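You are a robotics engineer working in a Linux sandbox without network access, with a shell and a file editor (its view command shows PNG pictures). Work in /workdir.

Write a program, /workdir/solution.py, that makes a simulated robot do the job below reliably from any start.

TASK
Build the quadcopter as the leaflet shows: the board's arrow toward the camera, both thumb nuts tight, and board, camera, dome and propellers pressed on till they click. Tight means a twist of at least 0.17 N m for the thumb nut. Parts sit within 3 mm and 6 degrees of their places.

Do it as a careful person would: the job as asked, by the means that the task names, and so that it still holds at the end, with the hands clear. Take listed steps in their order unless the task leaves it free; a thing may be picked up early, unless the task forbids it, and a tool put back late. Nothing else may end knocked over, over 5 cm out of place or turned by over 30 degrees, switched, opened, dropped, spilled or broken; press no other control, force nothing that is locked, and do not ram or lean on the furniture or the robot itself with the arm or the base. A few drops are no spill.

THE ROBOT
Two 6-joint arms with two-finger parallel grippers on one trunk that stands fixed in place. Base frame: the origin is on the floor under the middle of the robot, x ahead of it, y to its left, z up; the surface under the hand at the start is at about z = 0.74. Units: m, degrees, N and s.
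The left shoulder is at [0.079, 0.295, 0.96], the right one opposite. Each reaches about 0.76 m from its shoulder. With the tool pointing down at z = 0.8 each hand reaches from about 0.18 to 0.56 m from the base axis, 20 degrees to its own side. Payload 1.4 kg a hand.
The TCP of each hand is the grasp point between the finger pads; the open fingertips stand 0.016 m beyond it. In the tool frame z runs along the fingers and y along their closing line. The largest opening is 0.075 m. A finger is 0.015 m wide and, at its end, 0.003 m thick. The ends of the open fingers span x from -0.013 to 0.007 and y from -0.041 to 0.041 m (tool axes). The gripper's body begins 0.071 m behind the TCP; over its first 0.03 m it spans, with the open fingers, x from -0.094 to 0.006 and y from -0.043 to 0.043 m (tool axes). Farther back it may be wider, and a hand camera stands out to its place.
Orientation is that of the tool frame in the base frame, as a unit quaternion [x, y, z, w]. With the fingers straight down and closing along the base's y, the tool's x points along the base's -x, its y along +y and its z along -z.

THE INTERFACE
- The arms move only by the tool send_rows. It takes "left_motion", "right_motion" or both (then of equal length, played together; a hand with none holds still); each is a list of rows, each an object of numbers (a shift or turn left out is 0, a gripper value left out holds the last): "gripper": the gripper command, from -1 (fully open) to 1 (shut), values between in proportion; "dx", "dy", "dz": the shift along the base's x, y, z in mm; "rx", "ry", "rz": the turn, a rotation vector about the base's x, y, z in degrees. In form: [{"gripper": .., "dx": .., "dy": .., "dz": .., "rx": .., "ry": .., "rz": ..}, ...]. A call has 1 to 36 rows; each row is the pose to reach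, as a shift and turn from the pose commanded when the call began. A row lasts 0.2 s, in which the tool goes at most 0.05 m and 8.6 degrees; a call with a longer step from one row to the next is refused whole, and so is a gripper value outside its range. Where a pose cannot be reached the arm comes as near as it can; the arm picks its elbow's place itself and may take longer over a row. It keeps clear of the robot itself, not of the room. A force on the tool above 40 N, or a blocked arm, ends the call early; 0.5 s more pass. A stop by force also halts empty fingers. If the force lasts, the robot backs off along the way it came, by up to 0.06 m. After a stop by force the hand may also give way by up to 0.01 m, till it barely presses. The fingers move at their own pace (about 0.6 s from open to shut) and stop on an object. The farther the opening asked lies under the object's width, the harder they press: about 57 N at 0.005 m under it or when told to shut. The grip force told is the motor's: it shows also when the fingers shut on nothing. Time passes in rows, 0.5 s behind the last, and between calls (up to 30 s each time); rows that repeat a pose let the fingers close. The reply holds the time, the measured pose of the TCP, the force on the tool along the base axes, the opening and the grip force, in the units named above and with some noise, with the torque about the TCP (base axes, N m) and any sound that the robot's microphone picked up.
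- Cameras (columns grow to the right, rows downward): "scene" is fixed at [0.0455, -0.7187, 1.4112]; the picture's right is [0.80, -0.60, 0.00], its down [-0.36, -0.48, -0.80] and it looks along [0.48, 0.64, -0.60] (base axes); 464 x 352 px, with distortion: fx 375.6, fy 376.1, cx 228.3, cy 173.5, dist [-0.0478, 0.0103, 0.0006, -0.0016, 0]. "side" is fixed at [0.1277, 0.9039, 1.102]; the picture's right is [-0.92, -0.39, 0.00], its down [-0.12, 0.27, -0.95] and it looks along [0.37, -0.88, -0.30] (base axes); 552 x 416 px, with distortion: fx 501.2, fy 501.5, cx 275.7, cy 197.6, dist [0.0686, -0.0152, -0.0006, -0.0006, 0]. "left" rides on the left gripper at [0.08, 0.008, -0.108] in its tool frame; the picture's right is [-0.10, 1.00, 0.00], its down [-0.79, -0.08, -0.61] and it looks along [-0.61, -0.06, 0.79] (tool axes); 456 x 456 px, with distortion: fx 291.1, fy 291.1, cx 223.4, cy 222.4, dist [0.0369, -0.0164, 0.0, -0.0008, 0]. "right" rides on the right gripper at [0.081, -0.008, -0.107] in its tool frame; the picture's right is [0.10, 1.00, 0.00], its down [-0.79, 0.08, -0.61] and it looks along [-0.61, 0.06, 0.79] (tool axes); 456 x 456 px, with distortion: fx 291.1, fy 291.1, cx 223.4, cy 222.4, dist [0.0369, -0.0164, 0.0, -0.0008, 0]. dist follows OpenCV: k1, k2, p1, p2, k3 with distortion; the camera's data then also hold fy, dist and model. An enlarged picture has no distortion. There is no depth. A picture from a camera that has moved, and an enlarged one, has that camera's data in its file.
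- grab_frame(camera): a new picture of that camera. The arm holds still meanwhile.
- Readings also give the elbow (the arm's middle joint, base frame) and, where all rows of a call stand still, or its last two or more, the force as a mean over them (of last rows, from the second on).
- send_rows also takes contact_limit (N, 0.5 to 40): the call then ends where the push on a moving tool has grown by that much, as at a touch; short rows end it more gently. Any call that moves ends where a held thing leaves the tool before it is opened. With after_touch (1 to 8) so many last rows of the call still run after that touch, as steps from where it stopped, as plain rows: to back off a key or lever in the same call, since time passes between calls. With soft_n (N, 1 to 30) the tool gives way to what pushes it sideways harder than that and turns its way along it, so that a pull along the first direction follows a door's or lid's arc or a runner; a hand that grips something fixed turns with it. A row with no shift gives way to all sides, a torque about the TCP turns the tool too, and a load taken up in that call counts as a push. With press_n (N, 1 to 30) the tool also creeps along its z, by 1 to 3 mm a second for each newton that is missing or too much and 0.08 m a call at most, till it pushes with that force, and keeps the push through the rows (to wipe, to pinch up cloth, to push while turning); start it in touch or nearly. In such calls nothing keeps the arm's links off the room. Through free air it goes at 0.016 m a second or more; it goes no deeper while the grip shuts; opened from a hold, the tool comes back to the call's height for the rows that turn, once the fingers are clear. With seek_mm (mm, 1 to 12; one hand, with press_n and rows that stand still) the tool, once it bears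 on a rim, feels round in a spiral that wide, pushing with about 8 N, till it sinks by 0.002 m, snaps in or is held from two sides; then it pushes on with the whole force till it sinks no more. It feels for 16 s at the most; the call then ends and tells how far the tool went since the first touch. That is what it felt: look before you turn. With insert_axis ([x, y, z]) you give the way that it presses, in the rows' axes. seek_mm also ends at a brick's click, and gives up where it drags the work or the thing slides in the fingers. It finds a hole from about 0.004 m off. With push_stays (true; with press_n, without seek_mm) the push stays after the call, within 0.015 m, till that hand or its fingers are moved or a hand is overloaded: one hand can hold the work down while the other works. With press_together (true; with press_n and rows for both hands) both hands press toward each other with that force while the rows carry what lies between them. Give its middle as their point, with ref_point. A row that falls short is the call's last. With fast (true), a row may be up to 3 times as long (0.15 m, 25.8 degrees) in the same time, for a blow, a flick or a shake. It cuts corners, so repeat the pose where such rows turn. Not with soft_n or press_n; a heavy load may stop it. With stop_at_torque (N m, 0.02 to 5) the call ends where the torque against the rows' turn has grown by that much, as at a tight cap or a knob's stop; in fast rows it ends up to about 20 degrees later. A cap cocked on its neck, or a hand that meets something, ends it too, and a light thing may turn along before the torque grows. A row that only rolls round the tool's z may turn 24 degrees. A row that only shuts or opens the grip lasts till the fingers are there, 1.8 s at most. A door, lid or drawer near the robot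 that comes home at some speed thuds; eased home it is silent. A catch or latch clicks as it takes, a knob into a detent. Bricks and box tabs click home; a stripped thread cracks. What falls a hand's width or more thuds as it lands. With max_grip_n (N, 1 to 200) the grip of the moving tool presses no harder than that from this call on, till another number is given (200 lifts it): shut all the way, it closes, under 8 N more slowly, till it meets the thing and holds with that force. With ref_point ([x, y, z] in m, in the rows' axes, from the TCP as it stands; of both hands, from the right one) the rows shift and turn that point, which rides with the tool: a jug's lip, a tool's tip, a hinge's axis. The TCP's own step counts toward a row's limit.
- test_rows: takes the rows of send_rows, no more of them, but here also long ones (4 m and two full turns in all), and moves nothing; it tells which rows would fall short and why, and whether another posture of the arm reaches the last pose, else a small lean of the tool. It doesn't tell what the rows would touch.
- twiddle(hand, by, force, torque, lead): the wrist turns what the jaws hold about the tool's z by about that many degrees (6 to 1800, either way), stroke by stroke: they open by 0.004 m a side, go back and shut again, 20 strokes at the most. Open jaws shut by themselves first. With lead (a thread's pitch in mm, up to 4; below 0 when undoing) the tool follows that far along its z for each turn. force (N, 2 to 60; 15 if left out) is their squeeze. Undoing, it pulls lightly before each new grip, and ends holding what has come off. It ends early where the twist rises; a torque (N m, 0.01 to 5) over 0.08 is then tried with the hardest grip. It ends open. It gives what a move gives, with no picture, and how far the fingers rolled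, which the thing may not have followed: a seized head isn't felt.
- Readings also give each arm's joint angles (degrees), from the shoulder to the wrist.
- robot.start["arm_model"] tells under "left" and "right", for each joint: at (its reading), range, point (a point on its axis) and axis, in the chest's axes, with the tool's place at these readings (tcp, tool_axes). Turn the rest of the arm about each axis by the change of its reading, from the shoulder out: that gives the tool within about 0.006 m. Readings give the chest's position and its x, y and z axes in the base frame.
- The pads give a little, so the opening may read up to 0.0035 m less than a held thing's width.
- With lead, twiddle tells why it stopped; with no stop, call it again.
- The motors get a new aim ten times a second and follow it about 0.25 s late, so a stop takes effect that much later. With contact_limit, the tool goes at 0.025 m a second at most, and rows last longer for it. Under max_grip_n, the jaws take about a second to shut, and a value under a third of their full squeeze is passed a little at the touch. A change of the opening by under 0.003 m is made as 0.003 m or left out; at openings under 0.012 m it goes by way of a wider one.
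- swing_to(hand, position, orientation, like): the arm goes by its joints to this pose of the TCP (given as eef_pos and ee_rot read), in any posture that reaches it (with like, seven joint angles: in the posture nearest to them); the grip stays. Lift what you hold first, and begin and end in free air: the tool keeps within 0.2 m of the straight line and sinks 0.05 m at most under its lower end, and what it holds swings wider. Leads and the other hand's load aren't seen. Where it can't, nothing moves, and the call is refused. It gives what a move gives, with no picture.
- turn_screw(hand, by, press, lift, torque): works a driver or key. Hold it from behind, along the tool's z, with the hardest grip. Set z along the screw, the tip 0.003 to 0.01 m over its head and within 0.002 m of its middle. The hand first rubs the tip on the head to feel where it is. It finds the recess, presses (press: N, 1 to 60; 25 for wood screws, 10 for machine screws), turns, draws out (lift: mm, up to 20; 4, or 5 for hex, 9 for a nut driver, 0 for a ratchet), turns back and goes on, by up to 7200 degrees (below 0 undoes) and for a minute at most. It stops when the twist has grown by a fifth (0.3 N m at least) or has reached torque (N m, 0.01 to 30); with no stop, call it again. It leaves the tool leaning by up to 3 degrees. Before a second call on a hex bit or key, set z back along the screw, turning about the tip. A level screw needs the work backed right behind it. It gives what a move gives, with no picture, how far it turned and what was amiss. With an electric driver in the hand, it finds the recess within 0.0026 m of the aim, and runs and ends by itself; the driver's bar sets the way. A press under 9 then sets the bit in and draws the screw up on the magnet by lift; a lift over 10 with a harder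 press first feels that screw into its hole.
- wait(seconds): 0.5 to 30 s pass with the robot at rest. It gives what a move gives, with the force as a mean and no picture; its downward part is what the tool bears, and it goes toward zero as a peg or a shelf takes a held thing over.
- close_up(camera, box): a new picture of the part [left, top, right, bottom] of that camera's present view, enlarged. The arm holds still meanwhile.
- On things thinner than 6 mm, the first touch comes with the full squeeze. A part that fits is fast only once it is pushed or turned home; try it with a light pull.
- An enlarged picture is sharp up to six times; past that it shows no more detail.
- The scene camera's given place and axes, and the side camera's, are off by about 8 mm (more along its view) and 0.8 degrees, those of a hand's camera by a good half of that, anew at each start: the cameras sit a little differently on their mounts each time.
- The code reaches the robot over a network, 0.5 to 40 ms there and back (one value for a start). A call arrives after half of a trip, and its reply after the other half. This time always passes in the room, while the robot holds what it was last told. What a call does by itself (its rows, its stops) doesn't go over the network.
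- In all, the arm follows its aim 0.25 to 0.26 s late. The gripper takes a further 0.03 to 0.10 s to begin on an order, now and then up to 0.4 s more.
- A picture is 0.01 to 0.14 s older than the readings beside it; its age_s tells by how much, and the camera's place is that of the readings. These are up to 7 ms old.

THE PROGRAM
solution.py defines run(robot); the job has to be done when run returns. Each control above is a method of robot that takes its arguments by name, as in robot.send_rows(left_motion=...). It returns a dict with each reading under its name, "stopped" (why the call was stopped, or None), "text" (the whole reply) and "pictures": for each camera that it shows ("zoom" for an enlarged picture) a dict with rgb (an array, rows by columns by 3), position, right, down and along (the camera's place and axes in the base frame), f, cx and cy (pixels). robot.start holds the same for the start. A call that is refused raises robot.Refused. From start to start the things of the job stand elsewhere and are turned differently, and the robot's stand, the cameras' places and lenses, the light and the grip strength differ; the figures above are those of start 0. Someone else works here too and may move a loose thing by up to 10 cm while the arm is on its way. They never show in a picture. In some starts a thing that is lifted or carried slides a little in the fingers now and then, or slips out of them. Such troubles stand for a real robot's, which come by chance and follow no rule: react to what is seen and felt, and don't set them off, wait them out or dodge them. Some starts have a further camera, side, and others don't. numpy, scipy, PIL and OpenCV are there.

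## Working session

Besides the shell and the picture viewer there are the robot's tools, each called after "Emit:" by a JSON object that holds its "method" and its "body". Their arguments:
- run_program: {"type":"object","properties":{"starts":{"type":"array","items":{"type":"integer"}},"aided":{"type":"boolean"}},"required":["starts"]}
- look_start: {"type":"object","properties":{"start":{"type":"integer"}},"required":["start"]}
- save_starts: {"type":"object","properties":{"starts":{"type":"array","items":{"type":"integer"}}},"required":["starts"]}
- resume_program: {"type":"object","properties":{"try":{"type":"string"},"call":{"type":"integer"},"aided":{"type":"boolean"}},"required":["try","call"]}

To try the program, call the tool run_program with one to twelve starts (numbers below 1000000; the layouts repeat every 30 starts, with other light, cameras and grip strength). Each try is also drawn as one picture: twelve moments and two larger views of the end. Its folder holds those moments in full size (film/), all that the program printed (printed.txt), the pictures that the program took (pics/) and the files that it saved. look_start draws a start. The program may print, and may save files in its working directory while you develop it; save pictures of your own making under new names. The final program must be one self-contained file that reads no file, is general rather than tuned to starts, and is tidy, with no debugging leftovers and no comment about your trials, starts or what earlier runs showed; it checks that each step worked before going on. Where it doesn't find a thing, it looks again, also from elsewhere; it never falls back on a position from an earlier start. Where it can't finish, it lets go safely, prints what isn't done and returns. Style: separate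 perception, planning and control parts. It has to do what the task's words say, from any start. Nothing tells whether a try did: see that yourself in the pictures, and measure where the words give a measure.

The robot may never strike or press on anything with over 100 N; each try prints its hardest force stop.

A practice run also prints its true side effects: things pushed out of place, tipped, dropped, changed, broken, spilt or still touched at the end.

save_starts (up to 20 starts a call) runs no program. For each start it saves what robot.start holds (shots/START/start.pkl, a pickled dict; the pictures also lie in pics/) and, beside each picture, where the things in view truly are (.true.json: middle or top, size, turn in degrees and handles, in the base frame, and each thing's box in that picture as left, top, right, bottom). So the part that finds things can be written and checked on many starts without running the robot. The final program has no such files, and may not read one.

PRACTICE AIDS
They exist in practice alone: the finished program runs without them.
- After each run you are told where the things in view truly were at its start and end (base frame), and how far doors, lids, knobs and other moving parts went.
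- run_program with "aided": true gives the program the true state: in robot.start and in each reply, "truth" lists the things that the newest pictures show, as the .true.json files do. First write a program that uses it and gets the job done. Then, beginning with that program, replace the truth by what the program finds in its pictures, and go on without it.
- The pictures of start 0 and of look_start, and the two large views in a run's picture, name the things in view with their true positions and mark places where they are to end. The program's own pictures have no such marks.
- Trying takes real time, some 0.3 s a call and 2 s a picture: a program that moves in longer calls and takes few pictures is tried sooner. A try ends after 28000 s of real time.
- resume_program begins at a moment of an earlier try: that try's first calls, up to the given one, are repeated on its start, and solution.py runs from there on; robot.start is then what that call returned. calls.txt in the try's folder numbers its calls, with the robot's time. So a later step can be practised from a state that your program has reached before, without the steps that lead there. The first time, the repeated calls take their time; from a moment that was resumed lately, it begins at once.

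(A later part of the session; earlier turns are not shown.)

View /workdir/v/a.png

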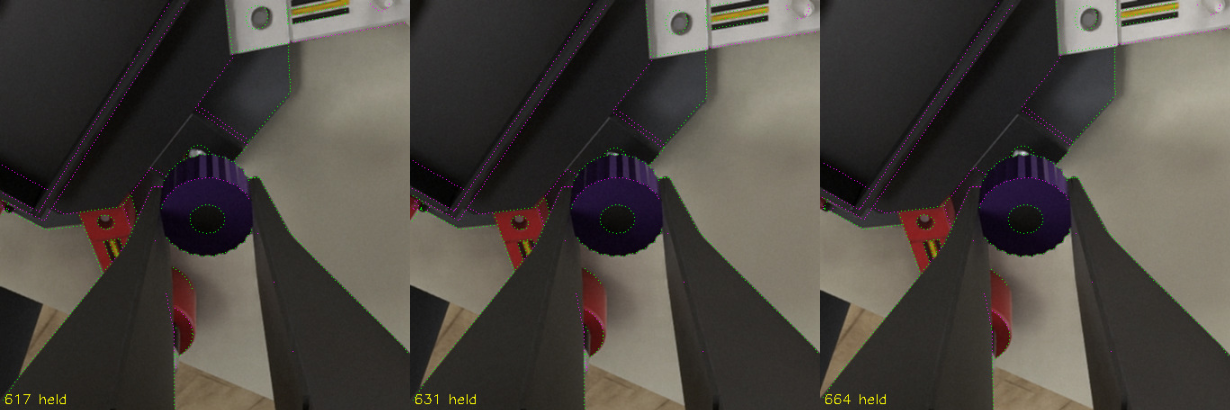

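```bash
cd /workdir; ls; wc -l src/*
```

```text
dev
pics
runs
shots
solution.py
src
start0
v
   110 src/a_geom.py
   172 src/b_solid.py
   122 src/c_parts.py
   179 src/d_fit.py
   125 src/e_kin.py
   110 src/f_belief.py
   316 src/g_scene.py
   500 src/h_plan.py
   159 src/i_hand.py
   523 src/j_job.py
     8 src/k_run.py
  2324 total
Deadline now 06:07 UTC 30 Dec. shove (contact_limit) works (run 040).
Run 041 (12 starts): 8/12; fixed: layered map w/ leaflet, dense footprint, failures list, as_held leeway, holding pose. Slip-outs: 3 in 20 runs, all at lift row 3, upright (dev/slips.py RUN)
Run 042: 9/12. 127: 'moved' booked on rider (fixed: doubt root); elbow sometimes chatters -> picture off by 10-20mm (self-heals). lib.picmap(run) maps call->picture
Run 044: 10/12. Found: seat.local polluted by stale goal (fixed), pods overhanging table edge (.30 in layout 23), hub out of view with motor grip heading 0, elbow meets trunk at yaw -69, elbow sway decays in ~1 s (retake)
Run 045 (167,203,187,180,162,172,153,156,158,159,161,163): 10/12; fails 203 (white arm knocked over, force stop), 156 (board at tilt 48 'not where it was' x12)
```

```bash
cd /workdir; cat src/a_geom.py src/b_solid.py src/c_parts.py
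```

```text
"""Builds the kit quadcopter as its leaflet shows.

Perception: every part has a solid model whose edges are fitted to the hand cameras' pictures.
Planning:   chooses where to build, which hand and grip to use, and where to set things aside.
Control:    closes the loop on the readings and on the fitted poses, and checks every step.
"""
import contextlib
import copy
import functools
import itertools
import math
import time

import cv2
import numpy as np
from scipy.spatial.transform import Rotation

# ======================================================================================
# Geometry
# ======================================================================================

MM = 1e-3
DEG = math.pi / 180


def pose(rotation=None, position=(0, 0, 0)):
    T = np.eye(4)
    if rotation is not None:
        T[:3, :3] = rotation
    T[:3, 3] = position
    return T


def inv(T):
    return pose(T[:3, :3].T, -T[:3, :3].T @ T[:3, 3])


def apply(T, points):
    return np.asarray(points, float) @ T[:3, :3].T + T[:3, 3]


def turn(vector):
    return cv2.Rodrigues(np.asarray(vector, float))[0]


def turn_of(R):
    return Rotation.from_matrix(R).as_rotvec()


def rx(degrees):
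    return turn([degrees * DEG, 0, 0])


def ry(degrees):
    return turn([0, degrees * DEG, 0])


def rz(degrees):
    return turn([0, 0, degrees * DEG])


def place(x=0.0, y=0.0, z=0.0, yaw=0.0):
    return pose(rz(yaw), (x, y, z))


def yaw_of(T):
    return math.degrees(math.atan2(T[1, 0] - T[0, 1], T[0, 0] + T[1, 1]))


def tilt_of(T):
    return math.degrees(math.acos(np.clip(T[2, 2], -1, 1)))


def wrap(degrees, period=360.0):
    return (degrees + period / 2) % period - period / 2


def twist(step):
    """The pose that a shift and a rotation vector make."""
    return pose(turn(step[3:]), step[:3])


def twist_of(T):
    return np.r_[T[:3, 3], turn_of(T[:3, :3])]


def skew(v):
    return np.array([[0, -v[2], v[1]], [v[2], 0, -v[0]], [-v[1], v[0], 0]])


def adjoint(T):
    """Carries a small twist from the frame T into the frame that T is given in."""
    R = T[:3, :3]
    return np.block([[R, skew(T[:3, 3]) @ R], [np.zeros((3, 3)), R]])


def spread(shift_mm, turn_deg):
    """Covariance of a twist from its standard deviations (one for all axes, or three)."""
    return np.diag(np.r_[np.ones(3) * shift_mm * MM, np.ones(3) * turn_deg * DEG] ** 2)


def unit(v):
    v = np.asarray(v, float)
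    return v / (np.linalg.norm(v, axis=-1, keepdims=True) + 1e-12)


def length(v):
    return float(np.linalg.norm(v))


# ======================================================================================
# Perception: solid models
# ======================================================================================

# Colours as a share of the table top's red, green and blue.
COLOURS = {
    'table': (0.95, 0.95, 0.95), 'white': (1.0, 1.01, 1.1), 'steel': (0.7, 0.72, 0.8), 'grey': (0.37, 0.4, 0.47),
    'black': (0.17, 0.17, 0.2), 'gripper': (0.25, 0.25, 0.28), 'hole': (0.3, 0.2, 0.22), 'red': (0.8, 0.22, 0.27),
    'orange': (1.05, 0.52, 0.23), 'yellow': (0.95, 0.75, 0.2), 'brass': (0.6, 0.45, 0.15), 'green': (0.18, 0.45, 0.23),
    'teal': (0.2, 0.58, 0.72), 'blue': (0.2, 0.4, 0.87), 'purple': (0.5, 0.3, 0.87),
}
# Brightness and two amplified colour differences.
TO_FEATURE = np.array([[1 / 3, 1 / 3, 1 / 3], [1.2, -1.2, 0], [0.6, 0.6, -1.2]], np.float32)


class Solid:
    """A convex body, given as stacked rings of corners in mm, each counter-clockwise.

    Its edges are 'all' to be seen, only those 'round' its axis, only its 'outline', only its 'top' ring, or 'none'.
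    """

    def __init__(self, rings, colour, edges='all'):
        self.rings = np.asarray(rings, float)
        self.colour, self.edges = colour, edges

    def moved(self, T):
        return Solid(apply(T, self.rings * MM) / MM, self.colour, self.edges)

    def turned(self, yaw):
        return self.moved(place(yaw=yaw))


def prism(outline, z0, z1, colour, edges='all'):
    return Solid([[(x, y, z) for x, y in outline] for z in (z0, z1)], colour, edges)


def rectangle(x0, x1, y0, y1):
    return [(x0, y0), (x1, y0), (x1, y1), (x0, y1)]


def cut_rectangle(a, b, cut):
    return [(-a + cut, -b), (a - cut, -b), (a, -b + cut), (a, b - cut), (a - cut, b), (-a + cut, b), (-a, b - cut),
            (-a, -b + cut)]


def circle(x, y, radius, corners=20, phase=0.0):
    angles = phase * DEG + np.arange(corners) * 2 * math.pi / corners
    return np.c_[x + radius * np.cos(angles), y + radius * np.sin(angles)]


def box(x0, x1, y0, y1, z0, z1, colour, edges='all'):
    return prism(rectangle(x0, x1, y0, y1), z0, z1, colour, edges)


def lathe(x, y, profile, colour, corners=20, edges='round'):
    return Solid([np.c_[circle(x, y, r, corners), np.full(corners, z)] for r, z in profile], colour, edges)


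def patch(outline, z, colour):
    return prism(outline, z - 0.05, z + 0.05, colour, 'top')


def bow(x, inner, outer, start, end, z0, z1, colour, pieces):
    """A ring, or a piece of one, as a row of convex wedges."""
    a = np.linspace(start, end, pieces + 1) * DEG
    ends = [[(x + r * math.cos(t), r * math.sin(t)) for r in (inner, outer)] for t in a]
    return [prism([p[0], p[1], q[1], q[0]], z0, z1, colour) for p, q in zip(ends, ends[1:])]


class Model:
    """Solids joined into one rigid body, with its faces and edges in flat arrays (m)."""

    def __init__(self, solids):
        corners, normals, offsets, edges = [], [], [], []
        self.first_corner, self.first_face = [0], [0]
        for solid in solids:
            rings = solid.rings * MM
            normal, anchor = self._faces(rings)
            rows = self._edges(rings.shape[0], rings.shape[1], solid.edges)
            edges.append(rows + np.array([self.first_corner[-1]] * 2 + [self.first_face[-1]] * 2 + [0]))
            corners.append(rings.reshape(-1, 3))
            normals.append(normal)
            offsets.append(np.sum(normal * anchor, axis=1))
            self.first_corner.append(self.first_corner[-1] + len(corners[-1]))
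            self.first_face.append(self.first_face[-1] + len(normal))
        self.corners, self.normals = np.vstack(corners), np.vstack(normals)
        self.offsets, self.edges = np.concatenate(offsets), np.vstack(edges)
        self.first_corner, self.first_face = np.array(self.first_corner), np.array(self.first_face)
        self.features = np.array([COLOURS[s.colour] for s in solids]) @ TO_FEATURE.T
        bend = np.sum(self.normals[self.edges[:, 2]] * self.normals[self.edges[:, 3]], axis=1)
        self.crease = (self.edges[:, 4] > 0) & (bend < 0.9)

    def joined(self, pieces):
        """This model with others fixed to it, given as (model, pose) pairs."""
        whole = copy.copy(self)
        for model, T in pieces:
            normals, corners, faces = model.normals @ T[:3, :3].T, len(whole.corners), len(whole.normals)
            added = {'corners': apply(T, model.corners), 'normals': normals, 'offsets': model.offsets + normals @ T[:3, 3],
                     'edges': model.edges + np.array([corners, corners, faces, faces, 0]), 'crease': model.crease,
                     'first_corner': model.first_corner[1:] + corners, 'first_face': model.first_face[1:] + faces,
                     'features': model.features}
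            for name, values in added.items():
                setattr(whole, name, np.concatenate([getattr(whole, name), values]))
        return whole

    def hulls(self, points):
        """Splits an array with a row for each corner into one for each solid."""
        return np.split(points, self.first_corner[1:-1])

    @staticmethod
    def _faces(rings):
        after = np.roll(rings, -1, axis=1)
        sides = np.cross(after[1:] - rings[:-1], rings[1:] - after[:-1]).reshape(-1, 3)
        middles = ((rings[:-1] + rings[1:] + after[:-1] + after[1:]) / 4).reshape(-1, 3)
        bottom, top = (np.cross(rings[k] - rings[k, 0], after[k] - rings[k, 0]).sum(axis=0) for k in (0, -1))
        normals = np.vstack([sides, -bottom, top])
        return (normals / np.linalg.norm(normals, axis=1, keepdims=True),
                np.vstack([middles, rings[0].mean(axis=0), rings[-1].mean(axis=0)]))

    @staticmethod
    def _edges(levels, n, kind):
        """Rows of: two corners, the two faces that meet there, and whether that may show as a crease."""
        rows, bottom = [], (levels - 1) * n
        for k in {'none': [], 'top': [levels - 1]}.get(kind, range(levels)):
            for i in range(n):
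                below = bottom if k == 0 else (k - 1) * n + i
                above = bottom + 1 if k == levels - 1 else k * n + i
                rows.append((k * n + i, k * n + (i + 1) % n, below, above, kind != 'outline'))
                if k < levels - 1:
                    rows.append((k * n + i, (k + 1) * n + i, k * n + (i - 1) % n, k * n + i, kind == 'all'))
        return np.array(rows, int).reshape(-1, 5)

    def cast(self, T, rays):
        """Depth, solid and normal of what rays (x, y at depth 1) meet; T is the model's pose in the camera."""
        depth, solid, normal = np.full(len(rays), np.inf), np.full(len(rays), -1), np.zeros((len(rays), 3))
        seen = apply(T, self.corners)
        flat = seen[:, :2] / np.maximum(seen[:, 2:], 0.005)
        low, high = np.minimum.reduceat(flat, self.first_corner[:-1]), np.maximum.reduceat(flat, self.first_corner[:-1])
        x, y = rays[:, :1], rays[:, 1:]
        ray, body = np.nonzero((x >= low[:, 0]) & (x <= high[:, 0]) & (y >= low[:, 1]) & (y <= high[:, 1]))
        if not len(ray):
            return depth, solid, normal
        normals = self.normals @ T[:3, :3].T
        offsets = self.offsets + normals @ T[:3, 3]
        counts = np.diff(self.first_face)[body]
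        starts = np.cumsum(counts) - counts
        face = np.arange(counts.sum()) + np.repeat(self.first_face[body] - starts, counts)
        which = np.repeat(ray, counts)
        slope = normals[face, 0] * rays[which, 0] + normals[face, 1] * rays[which, 1] + normals[face, 2] + 1e-15
        t = offsets[face] / slope
        entering = np.where(slope < 0, t, -np.inf)
        enter = np.maximum.reduceat(entering, starts)
        leave = np.minimum.reduceat(np.where(slope > 0, t, np.inf), starts)
        through = np.maximum.reduceat(np.where(entering == np.repeat(enter, counts), face, -1), starts)
        hits = np.nonzero((enter < leave) & (enter > 0))[0]
        hits = hits[np.argsort(-enter[hits])]
        depth[ray[hits]], solid[ray[hits]], normal[ray[hits]] = enter[hits], body[hits], normals[through[hits]]
        return depth, solid, normal


def cast_all(bodies, rays):
    """Depth, body, colour features and normal of what each ray meets first among (model, pose) pairs."""
    depth, body, normal = np.full(len(rays), 9.0), np.full(len(rays), -1), np.zeros((len(rays), 3))
    feature = np.tile(TO_FEATURE @ COLOURS['table'], (len(rays), 1))
    for index, (model, T) in enumerate(bodies):
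        d, solid, n = model.cast(T, rays)
        nearer = d < depth
        depth[nearer], body[nearer], normal[nearer] = d[nearer], index, n[nearer]
        feature[nearer] = model.features[solid[nearer]]
    return depth, body, feature, normal


# ======================================================================================
# Perception: the kit and the gripper (mm; each part stands on z = 0)
# ======================================================================================

DECK, BEAM, PLATE, MOTOR, MAST = 10.0, 23.5, 27.5, 43.0, 60.0
STUD, REACH, MAST_AT, SOCKET_AT = 52.0, 118.0, 58.0, -57.4
# The gripper's largest opening (m).
WIDE = 0.075
ARM_COLOURS = {45: 'white', 135: 'white', 225: 'red', 315: 'red'}
PROP_COLOURS = {45: 'blue', 135: 'orange', 225: 'blue', 315: 'orange'}


def bevelled(a, b, z0, z1, cut, colour, edges):
    rings = ((cut, z0), (0, z0 + cut), (0, z1 - cut), (cut, z1))
    return Solid([[(x, y, z) for x, y in cut_rectangle(a - d, b - d, 0.02 if d else cut)] for d, z in rings],
                 colour, edges)


def pin(x, y, radius, z0, z1, colour):
    return lathe(x, y, [(radius, z0), (radius, z1 - 1.5), (radius - 1, z1)], colour, 12, 'outline')


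def tab(x0, x1, y0, y1):
    rings = ((0, DECK), (0, DECK + 3.2), (0.7, DECK + 3.9))
    return Solid([[(x, y, z) for x, y in rectangle(x0 + d, x1 - d, y0 + d, y1 - d)] for d, z in rings],
                 'black', 'outline')


def hub_solids(colour):
    solids = [prism(cut_rectangle(68, 68, 39.8), 5, DECK, colour), prism(circle(0, 0, 55, 8), 0, 5, 'black', 'none'),
              tab(-7.5, 7.5, -47.1, -45), patch([(-7.1, -27), (0, -40.2), (7.1, -27)], DECK, 'yellow'),
              lathe(0, MAST_AT, [(5.9, DECK), (5.9, MAST - 0.8), (5.1, MAST)], 'black', 16, 'outline'),
              pin(0, MAST_AT, 3, MAST, 67, 'steel')]
    for yaw, mark in ARM_COLOURS.items():
        seat = [patch(rectangle(33, 66, -8, 8), DECK, mark), pin(39, 0, 2.45, DECK, 21, 'steel'),
                pin(59, 0, 2.45, DECK, 21, 'steel')]
        solids += [solid.turned(yaw) for solid in seat] + [tab(19, 21.2, -7.5, 7.5).turned(yaw - 45)]
    for side in (-1, 1):
        solids += [lathe(side * STUD, 0, [(5.35, DECK), (5.35, BEAM)], 'brass', 6, 'all'),
                   pin(side * STUD, 0, 2.9, BEAM, 41.8, 'steel'),
                   patch(rectangle(side * 15 - 2.5, side * 15 + 2.5, -15, 15), DECK, 'yellow'),
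                   tab(side * 13.25 - 1, side * 13.25 + 1, -65.8, -47.2)]
    return solids


def arm_solids(colour):
    return [lathe(0, 0, [(20.35, 0), (20.35, BEAM)], colour, 24), box(-86, -15, -8, 8, DECK, BEAM, colour),
            box(-45.7, -15, -7.7, 7.7, 0, DECK, colour), pin(-28, 0, 1.95, BEAM, 31.8, colour),
            box(-51, -36, -2.8, 2.8, BEAM, 24.4, 'black', 'outline'), patch(rectangle(-51, -36, -0.8, 0.8), 24.4, 'yellow'),
            lathe(0, 0, [(13.9, BEAM), (13.9, 36.8)], 'black', 24),
            lathe(0, 0, [(13.95, 36.8), (13.95, 40.3), (12.1, MOTOR)], 'steel', 24), pin(0, 0, 2.5, MOTOR, 51, 'steel'),
            *[patch(circle(x, 0, 3, 16), BEAM, 'hole') for x in (-79, -59)],
            *[patch(circle(x, y, 2.26, 6), MOTOR, 'orange') for x, y in circle(0, 0, 8.8, 6)]]


def guard_solids(colour):
    solids = (bow(0, 14.95, 19.6, 0, 360, 0, 11.9, colour, 20) + bow(-28, 2.6, 6.6, 0, 360, 0, 4.8, colour, 12)
              + bow(0, 56.1, 59.1, -70, 70, 21, 28, colour, 14) + [box(-23, -19, -3, 3, 0, 4.8, colour, 'outline')])
    for yaw in (-62, 0, 62):
        solids += [box(18.6, 58.9, -1.9, 1.9, 0, 3.4, colour).turned(yaw),
                   box(56.4, 58.9, -1.9, 1.9, 3.4, 21, colour).turned(yaw)]
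    return solids


def plate_solids(colour):
    half = [box(42, 62, -11.9, 11.9, 0, 3.9, colour), patch(circle(STUD, 0, 3.7, 16), 3.9, 'steel'),
            box(19.4, 22.1, -40.8, 40.8, 4, 16.3, colour), box(-19.4, 19.4, 38.4, 40.8, 4, 16.3, colour)]
    return [prism(cut_rectangle(42, 44, 14), 0, 4, colour)] + half + [solid.turned(180) for solid in half]


def battery_solids(colour):
    return [bevelled(18.35, 37, 0, 30, 2.2, colour, 'outline'), patch(rectangle(-15.6, 15.6, -7.1, 7.1), 30, 'white')]


def board_solids(colour):
    rail = Solid([[(x, y, z) for x, y in rectangle(12.4, 17.9 - d, d - 17.9, 17.9 - d)]
                  for d, z in ((2, 0), (0, 3), (0, 8))], 'black')
    return [box(-18, 18, -18, 18, 8, 10.6, colour), box(-4.6, 4.6, -4.6, 4.6, 10.6, 12, 'black'),
            prism([(-7, -7), (0, -17), (7, -7)], 10.6, 12.3, 'yellow'),
            rail, rail.turned(180)]


def camera_solids(colour):
    lens = lathe(0, 0, [(7.05, 9), (7.05, 19.4), (6.4, 20)], 'black', 16).moved(pose(rx(90), (0, 0, 13 * MM)))
    return [bevelled(11, 9, 0, 24, 2, colour, 'all'), lens]


def nut_solids(colour):
    return [lathe(0, 0, [(7.45, 0), (7.45, 9)], colour), lathe(0, 0, [(12.3, 9), (12.3, 21)], colour, 24),
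            patch(circle(0, 0, 4.5, 16), 21, 'black')]


def dome_solids(colour):
    return [lathe(0, 0, [(17.05, 0), (17.05, 12), (12.05, 16)], colour, 24)]


def prop_solids(colour):
    rings = [[(8.8 * math.sin(u) * math.cos(v), 1.1 * math.sin(u) * math.sin(v), 25.8 - 23.8 * math.cos(u))
              for v in np.arange(8) * math.pi / 4] for u in np.linspace(0.12, math.pi - 0.12, 9)]
    pitch = -18.8 if colour == 'blue' else 18.8
    blade = Solid(rings, colour, 'outline').moved(pose(rx(pitch) @ ry(90) @ rz(90), (0, 0, 4.9 * MM)))
    return [lathe(0, 0, [(7.5, 0), (7.5, 14), (4.5, 16)], colour), blade, blade.turned(180)]


def gripper_solids(opening):
    """The fingers at an opening (m) and the body behind them, in the tool frame."""
    half, solids = opening / MM / 2, []
    # Height, front edge, back edge, inner face and outer face of a finger.
    levels = [(-54, 8.9, -86, 3.8, 22.5), (-44.5, 6.9, -60.9, 3.25, 21.3), (-26.7, 7.1, -42.8, 1.95, 13.45),
              (-8.9, 6.5, -24.5, 0.25, 7), (15, 6.8, -5.4, -0.05, 2.85), (16, 5.1, -3.3, 0.65, 1.6)]
    for side in (1, -1):
        rings = [[(x, y, z) for x, y in rectangle(back, front, *sorted((side * (half + inner), side * (half + outer))))]
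                 for z, front, back, inner, outer in levels]
        solids += [Solid(rings[k:k + 2], 'gripper', 'outline') for k in range(len(rings) - 1)]
        solids.append(box(-94, 7, *sorted((side * (half + 3), side * (half + 23))), -62, -54, 'gripper', 'none'))
    return solids + [box(-40, 7, half - 35, half + 22, -64, -56, 'gripper', 'none'),
                     box(-94, 7, -43, 43, -101, -63, 'gripper', 'none')]


@functools.lru_cache(maxsize=8)
def gripper_model(opening):
    return Model(gripper_solids(opening))
```

```bash
cd /workdir; cat src/d_fit.py src/e_kin.py
```

```text
# ======================================================================================
# Perception: fitting models to pictures
# ======================================================================================


class View:
    """A picture without distortion, as brightness and colour relative to the table top."""

    MARGIN = 25

    def __init__(self, picture, white):
        rgb = picture['rgb']
        self.f, self.centre = float(picture['f']), np.array([picture['cx'], picture['cy']], float)
        self.size = np.array(rgb.shape[1::-1])
        if np.any(picture.get('dist', 0)):
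            lens = np.array([[self.f, 0, self.centre[0]], [0, picture['fy'], self.centre[1]], [0, 0, 1]])
            ideal = np.array([[self.f, 0, self.centre[0]], [0, self.f, self.centre[1]], [0, 0, 1]])
            maps = cv2.initUndistortRectifyMap(lens, np.asarray(picture['dist'], float), None, ideal,
                                               tuple(self.size), cv2.CV_32FC1)
            rgb = cv2.remap(rgb, *maps, cv2.INTER_CUBIC, borderMode=cv2.BORDER_REPLICATE)
        self.rgb = rgb.astype(np.float32) / np.asarray(white, np.float32)
        self.features = self.rgb @ TO_FEATURE.T
        self._smooth, self._fields = {}, {}

    def pixels(self, points):
        return points[..., :2] / np.maximum(points[..., 2:], 0.005) * self.f + self.centre

    def rays(self, pixels):
        return (np.asarray(pixels, float) - self.centre) / self.f

    def holds(self, pixels, margin=0.0):
        return np.all((pixels >= margin) & (pixels <= self.size - 1 - margin), axis=-1)

    def smooth(self, sigma):
        if sigma not in self._smooth:
            self._smooth[sigma] = cv2.GaussianBlur(self.features, (0, 0), sigma)
        return self._smooth[sigma]

    def field(self, shrink):
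        """Softly normalised gradients of the shrunk picture (along x, along y, by doubled angle), with a margin."""
        if shrink not in self._fields:
            image = self.smooth(0.3 + 0.7 * shrink)[::shrink, ::shrink]
            gx, gy = (cv2.Sobel(image, cv2.CV_32F, a, 1 - a) / 8 / (image[..., :1] + 0.25) for a in (1, 0))
            xx, yy, xy = (gx * gx).sum(axis=2), (gy * gy).sum(axis=2), (gx * gy).sum(axis=2)
            scale = np.sqrt(xx + yy + 0.02 ** 2)[..., None]
            field = np.dstack([gx / scale, gy / scale, np.dstack([xx - yy, 2 * xy]) / scale ** 2])
            self._fields[shrink] = np.pad(field, ((self.MARGIN,) * 2, (self.MARGIN,) * 2, (0, 0)))
        return self._fields[shrink]


class Outline:
    """Points on the edges of a model that a view should show, with the change of colour expected across each."""

    def __init__(self, view, model, T, others=(), spacing=5.0, margin=2.0):
        seen = apply(T, model.corners)
        facing = model.normals @ inv(T)[:3, 3] > model.offsets
        a, b = facing[model.edges[:, 2]], facing[model.edges[:, 3]]
        edge = np.nonzero(((a != b) | (a & b & model.crease)) & (seen[model.edges[:, :2], 2].min(axis=1) > 0.02))[0]
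        ends = view.pixels(seen[model.edges[edge, :2]])
        spans = np.linalg.norm(ends[:, 1] - ends[:, 0], axis=1)
        total = np.r_[0, np.cumsum(spans)]
        at = np.arange(spacing / 2, total[-1], spacing)
        k = np.searchsorted(total, at) - 1
        share = ((at - total[k]) / spans[k])[:, None]
        along = (ends[k, 1] - ends[k, 0]) / spans[k, None]
        normals, edge = np.c_[-along[:, 1], along[:, 0]], edge[k]
        points = model.corners[model.edges[edge, 0]] * (1 - share) + model.corners[model.edges[edge, 1]] * share
        seen = apply(T, points)
        pixels = view.pixels(seen)
        keep = np.nonzero(view.holds(pixels, margin))[0]
        n, own = len(keep), seen[keep, 2]
        sides = np.vstack([pixels[keep] - 1.2 * normals[keep], pixels[keep] + 1.2 * normals[keep]])
        depth, body, feature, normal = cast_all([(model, T), *others], view.rays(sides))
        slack = 0.6 * MM + 4 * own / view.f
        near = np.minimum(depth[:n], depth[n:])
        change = feature[n:] - feature[:n]
        contrast = np.linalg.norm(change, axis=1)
        shaped = (np.sum(normal[:n] * normal[n:], axis=1) < 0.88) | (np.abs(depth[:n] - depth[n:]) > 2 * slack)
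        shown = ((np.abs(near - own) < slack) & (np.where(depth[:n] < depth[n:], body[:n], body[n:]) == 0)
                 & ((contrast > 0.05) | shaped))
        keep, contrast, change = keep[shown], contrast[shown], change[shown]
        self.points, self.normals, self.edge, self.share = points[keep], normals[keep], edge[keep], share[keep]
        self.signed = contrast > 0.4
        self.change = unit(change) * self.signed[:, None]
        self.weights = np.where(self.signed, 1.0, 0.4)

    def __len__(self):
        return len(self.points)

    def slopes(self, view, T):
        """How far each point moves across its edge (pixels) for a twist of the model in its own frame."""
        seen = apply(T, self.points)
        across = np.c_[self.normals, -np.sum(self.normals * seen[:, :2], axis=1) / seen[:, 2]] * view.f / seen[:, 2:]
        across = across @ T[:3, :3]
        return np.c_[across, np.cross(self.points, across)]

    def search(self, view, T, reach, most=3):
        """Offsets (pixels) and strengths of the likeliest edges that lie across each point."""
        sigma = 0.8 if reach < 9 else 1.2
        steps = np.arange(-math.ceil(reach) - 2, math.ceil(reach) + 3, dtype=np.float32)
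        pixels = view.pixels(apply(T, self.points))
        lines = pixels[:, None] + steps[None, :, None] * self.normals[:, None]
        along = np.c_[self.normals[:, 1], -self.normals[:, 0]][:, None]
        profile = sum(cv2.remap(view.smooth(sigma), (lines + k * along).astype(np.float32), None, cv2.INTER_LINEAR,
                                borderMode=cv2.BORDER_REPLICATE) for k in (-1.5, 0, 1.5)) / 3
        slope = (profile[:, 2:] - profile[:, :-2]) / 2
        rise = np.where(self.signed[:, None], np.einsum('nkc,nc->nk', slope, self.change), np.linalg.norm(slope, axis=2))
        left, middle, right = rise[:, :-2], rise[:, 1:-1], rise[:, 2:]
        strength = np.where((middle > left) & (middle >= right), np.maximum(middle, 0), 0) / (profile[:, 2:-2, 0] + 0.25)
        offsets = steps[2:-2] + 0.5 * (left - right) / np.minimum(left - 2 * middle + right, -1e-9)
        best = np.argsort(-strength, axis=1)[:, :most]
        strength = np.take_along_axis(strength, best, axis=1)
        half = np.where(self.signed, 0.045, 0.018)[:, None]
        return (np.where(strength > 0, np.take_along_axis(offsets, best, axis=1), 0.0),
                strength ** 2 / (strength ** 2 + half ** 2))

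    def correlate(self, view, T, shrink, reach):
        """How well the outline matches the view at each shift of up to reach pixels, in steps of shrink."""
        r, field = min(math.ceil(reach / shrink), view.MARGIN - 1), view.field(shrink)
        spots = np.rint(view.pixels(apply(T, self.points)) / shrink).astype(int) + view.MARGIN - r
        nx, ny = self.normals[:, :1], self.normals[:, 1:]
        plain = (self.weights * ~self.signed)[:, None]
        wanted = np.c_[self.change * nx, self.change * ny, (nx * nx - ny * ny) * plain, 2 * nx * ny * plain]
        scores = sum(field[row:row + 2 * r + 1, column:column + 2 * r + 1] @ values
                     for (column, row), values in zip(spots, wanted.astype(np.float32)))
        return scores / self.weights.sum()


class Fit:
    """A model's pose in the camera, the share of its edges that were found there, and their number.

    What the picture alone says is kept as the curvature (information) and the slope (pull) of its log-likelihood.
    """

    def __init__(self, T, score=0.0, count=0.0, information=np.zeros((6, 6)), pull=np.zeros(6)):
        self.T, self.score, self.count, self.information, self.pull = T, score, count, information, pull


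def refine(views, model, T, covariance, others=(), reaches=(12, 6, 3), prior=None):
    """Moves the model until its edges lie on those of the views, which share one camera pose."""
    prior, stiffness = T if prior is None else prior, np.linalg.inv(covariance)
    fit = Fit(T)
    for reach in reaches:
        found = []
        for view in views:
            outline = Outline(view, model, T, others, spacing=6.0 if reach > 4 else 4.0)
            if len(outline):
                found.append((outline.slopes(view, T), *outline.search(view, T, reach), outline.weights))
        if not found:
            return Fit(T)
        slopes, offsets, strengths, weights = (np.concatenate(column) for column in zip(*found))
        away, step = twist_of(inv(prior) @ T), np.zeros(6)
        trust = min(0.5, 60 / weights.sum())
        for sigma in np.geomspace(0.6 * reach, max(0.7, 0.12 * reach), 9):
            misses = offsets - (slopes @ step)[:, None]
            likely = strengths * np.exp(-0.5 * (misses / sigma) ** 2)
            belief = likely / (likely.sum(axis=1, keepdims=True) + 0.15) * weights[:, None] * trust / min(sigma, 2) ** 2
            normal = (slopes * belief.sum(axis=1, keepdims=True)).T @ slopes + stiffness
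            step = np.linalg.solve(normal, slopes.T @ (belief * offsets).sum(axis=1) - stiffness @ away)
        T = T @ twist(step)
        misses = offsets - (slopes @ step)[:, None]
        matched = (strengths * np.exp(-0.5 * (misses / 1.5) ** 2)).max(axis=1)
        fit = Fit(T, float(weights @ matched / weights.sum()), float(weights.sum()), normal - stiffness,
                  stiffness @ (away + step))
    return fit


def shift_into_place(view, model, T, others, reach):
    """Tries the model at all shifts of up to reach pixels, and gives the best."""
    shrink = int(np.clip(round(reach / 20), 1, 4))
    outline = Outline(view, model, T, others, spacing=2.0 + 1.5 * shrink)
    if len(outline) < 8:
        return Fit(T)
    scores = outline.correlate(view, T, shrink, reach)
    row, column = np.unravel_index(np.argmax(scores), scores.shape)
    middle = apply(T, outline.points).mean(axis=0)
    goal = view.pixels(middle) + (np.array([column, row]) - len(scores) // 2) * shrink
    swing = turn(np.cross(unit(middle), unit(np.r_[view.rays(goal), 1])))
    return Fit(pose(swing) @ T, float(scores[row, column]), float(outline.weights.sum()))
# ======================================================================================
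# Perception: where the arms truly are
# ======================================================================================

HANDS = ('left', 'right')
TABLE = 0.74
DOWN = np.diag([-1.0, 1.0, -1.0])


def aimed(position, heading, tilt=0.0):
    """A tool pose with the camera behind the fingers as seen along heading, and the fingers tilted that way."""
    return pose(rz(heading) @ ry(-tilt) @ DOWN, position)


def raised(T, height):
    return pose(None, (0, 0, height)) @ T


class Linkage:
    """One arm as yaw, shoulder, elbow, wrist pitch, wrist lean and roll, all in degrees."""

    def __init__(self, model, chest):
        points, tcp = np.array(model['point']) + chest, np.array(model['tcp']) + chest
        axes, at = np.array(model['tool_axes']), model['at']
        self.foot = np.r_[points[0, :2], points[1, 2]]
        self.inset = length(points[1, :2] - points[0, :2])
        self.upper, self.fore = length(points[3] - points[1]), length(points[4] - points[3])
        self.crook = at[1] + at[3] - math.degrees(math.acos((points[4, 2] - points[3, 2]) / self.fore))
        self.neck = length(np.cross(points[5] - points[4], model['axis'][5]))
        wrist = points[5] + np.dot(points[4] - points[5], model['axis'][5]) * np.array(model['axis'][5])
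        self.wrist = axes @ (wrist - tcp) * (1, 0, 1)

    def frames(self, q):
        """The pose of the TCP, and a point and the axis of each joint."""
        R = rz(q[0])
        p = self.foot + R[:, 0] * self.inset
        joints = [(self.foot, R[:, 2])]
        for angle, link in ((q[1], self.upper), (q[1] + q[2] - self.crook, self.fore), (q[1] + q[2] + q[3], self.neck)):
            joints.append((p, R[:, 1]))
            p = p + (R @ ry(angle))[:, 2] * link
        R = R @ ry(q[1] + q[2] + q[3])
        joints.append((p, R[:, 0]))
        R = R @ rx(q[4])
        joints.append((p, R[:, 2]))
        R = R @ rz(q[5])
        return pose(R, p - R @ self.wrist), np.array(joints)

    def solve(self, T):
        """Joint angles for a pose of the TCP, or for an array of poses; out of reach the elbow is straight."""
        R = T[..., :3, :3]
        wrist = T[..., :3, 3] + R @ self.wrist - self.foot
        yaw = np.arctan2(wrist[..., 1], wrist[..., 0])
        c, s = np.cos(yaw)[..., None], np.sin(yaw)[..., None]
        ahead, across = c * R[..., 0, :] + s * R[..., 1, :], c * R[..., 1, :] - s * R[..., 0, :]
        pitch = np.arctan2(ahead[..., 2], R[..., 2, 2]) % (2 * math.pi)
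        out = np.hypot(wrist[..., 0], wrist[..., 1]) - self.inset - self.neck * np.sin(pitch)
        up = wrist[..., 2] - self.neck * np.cos(pitch)
        cosine = np.clip((out ** 2 + up ** 2 - self.upper ** 2 - self.fore ** 2) / (2 * self.upper * self.fore), -1, 1)
        bend = np.arccos(cosine)
        shoulder = np.arctan2(out, up) - np.arctan2(self.fore * np.sin(bend), self.upper + self.fore * cosine)
        elbow = bend + self.crook * DEG
        lean, roll = -np.arcsin(np.clip(across[..., 2], -1, 1)), np.arctan2(across[..., 0], across[..., 1])
        return np.degrees(np.stack([yaw, shoulder, elbow, pitch - shoulder - elbow, lean, roll], axis=-1))

    def loads(self, q):
        """Gravity's torque on each joint (N m)."""
        T, joints = self.frames(q)
        masses = [(joints[2, 0], 1.0, 1), (joints[3, 0], 0.8, 2), (joints[4, 0], 0.4, 3),
                  (apply(T, (-0.03, 0, -0.1)), 0.9, 5)]
        torques = np.zeros(6)
        for centre, mass, last in masses:
            levers, axes = centre - joints[:last + 1, 0], joints[:last + 1, 1]
            torques[:last + 1] += 9.81 * mass * (levers[:, 0] * axes[:, 1] - levers[:, 1] * axes[:, 0])
        return torques


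class Gauge:
    """Maps between an arm's readings and its true pose, given an estimate of its errors.

    The errors are: its foot's pose, the zeros of five joints, the sag of four, the tool's pose, and the passing play.
    """

    FOOT, ZEROS, SAG, TOOL, PLAY = slice(0, 6), slice(6, 11), slice(11, 15), slice(15, 21), slice(21, 27)
    USUAL = np.r_[np.zeros(11), np.array([0.03, 0.05, 0.37, 1.05]) * DEG, np.zeros(12)]
    DOUBT = np.r_[np.array([12, 12, 7]) * MM, np.array([1, 1, 1, 1, 1, 3, 3, 3, 0.05, 0.07, 0.15, 0.3]) * DEG,
                  np.full(3, 1.5 * MM), np.full(3, 0.5 * DEG), np.full(3, 0.5 * MM), np.full(3, 0.1 * DEG)]

    def __init__(self, linkage):
        self.linkage, self.error = linkage, self.USUAL.copy()

    def _ends(self):
        foot = pose(None, self.linkage.foot)
        return foot @ twist(self.error[self.FOOT]) @ inv(foot), twist(self.error[self.TOOL] + self.error[self.PLAY])

    def _sag(self, loads):
        return np.r_[0, self.error[self.SAG] * loads[1:5], 0] / DEG

    def _zeros(self):
        return np.r_[0, self.error[self.ZEROS]] / DEG

    def truly(self, q):
        """The true pose at the read joint angles, and its twist (tool frame) for each error."""
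        loads, (foot, tool) = self.linkage.loads(q), self._ends()
        T, joints = self.linkage.frames(q + self._zeros() + self._sag(loads))
        turns = np.c_[np.cross(joints[:, 1], T[:3, 3] - joints[:, 0]) @ T[:3, :3], joints[:, 1] @ T[:3, :3]].T
        slopes = np.hstack([adjoint(inv(T) @ pose(None, self.linkage.foot)), turns[:, 1:], turns[:, 1:5] * loads[1:5],
                            np.eye(6), np.eye(6)])
        return foot @ T @ tool, slopes

    def _solve(self, T):
        foot, tool = self._ends()
        return self.linkage.solve(inv(foot) @ T @ inv(tool))

    def joints(self, T):
        """The joint angles to be read when the tool truly is at T."""
        q = self._solve(T) - self._zeros()
        return q - self._sag(self.linkage.loads(q))

    def margin(self, T):
        """Degrees left to the nearest limit at each pose: a joint's end, a nearly straight elbow, or the trunk."""
        true = self._solve(T)
        q = true - self._zeros()
        return np.min([np.minimum(true[..., 2], q[..., 2]) - self.linkage.crook - 20, 168 - q[..., 2], q[..., 1] + 35,
                       86 - np.abs(q[..., 3]), 75 - np.abs(q[..., 4]), 115 - np.abs(q[..., 5]),
                       66 + q[..., 0] * np.sign(self.linkage.foot[1])], axis=0)
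```

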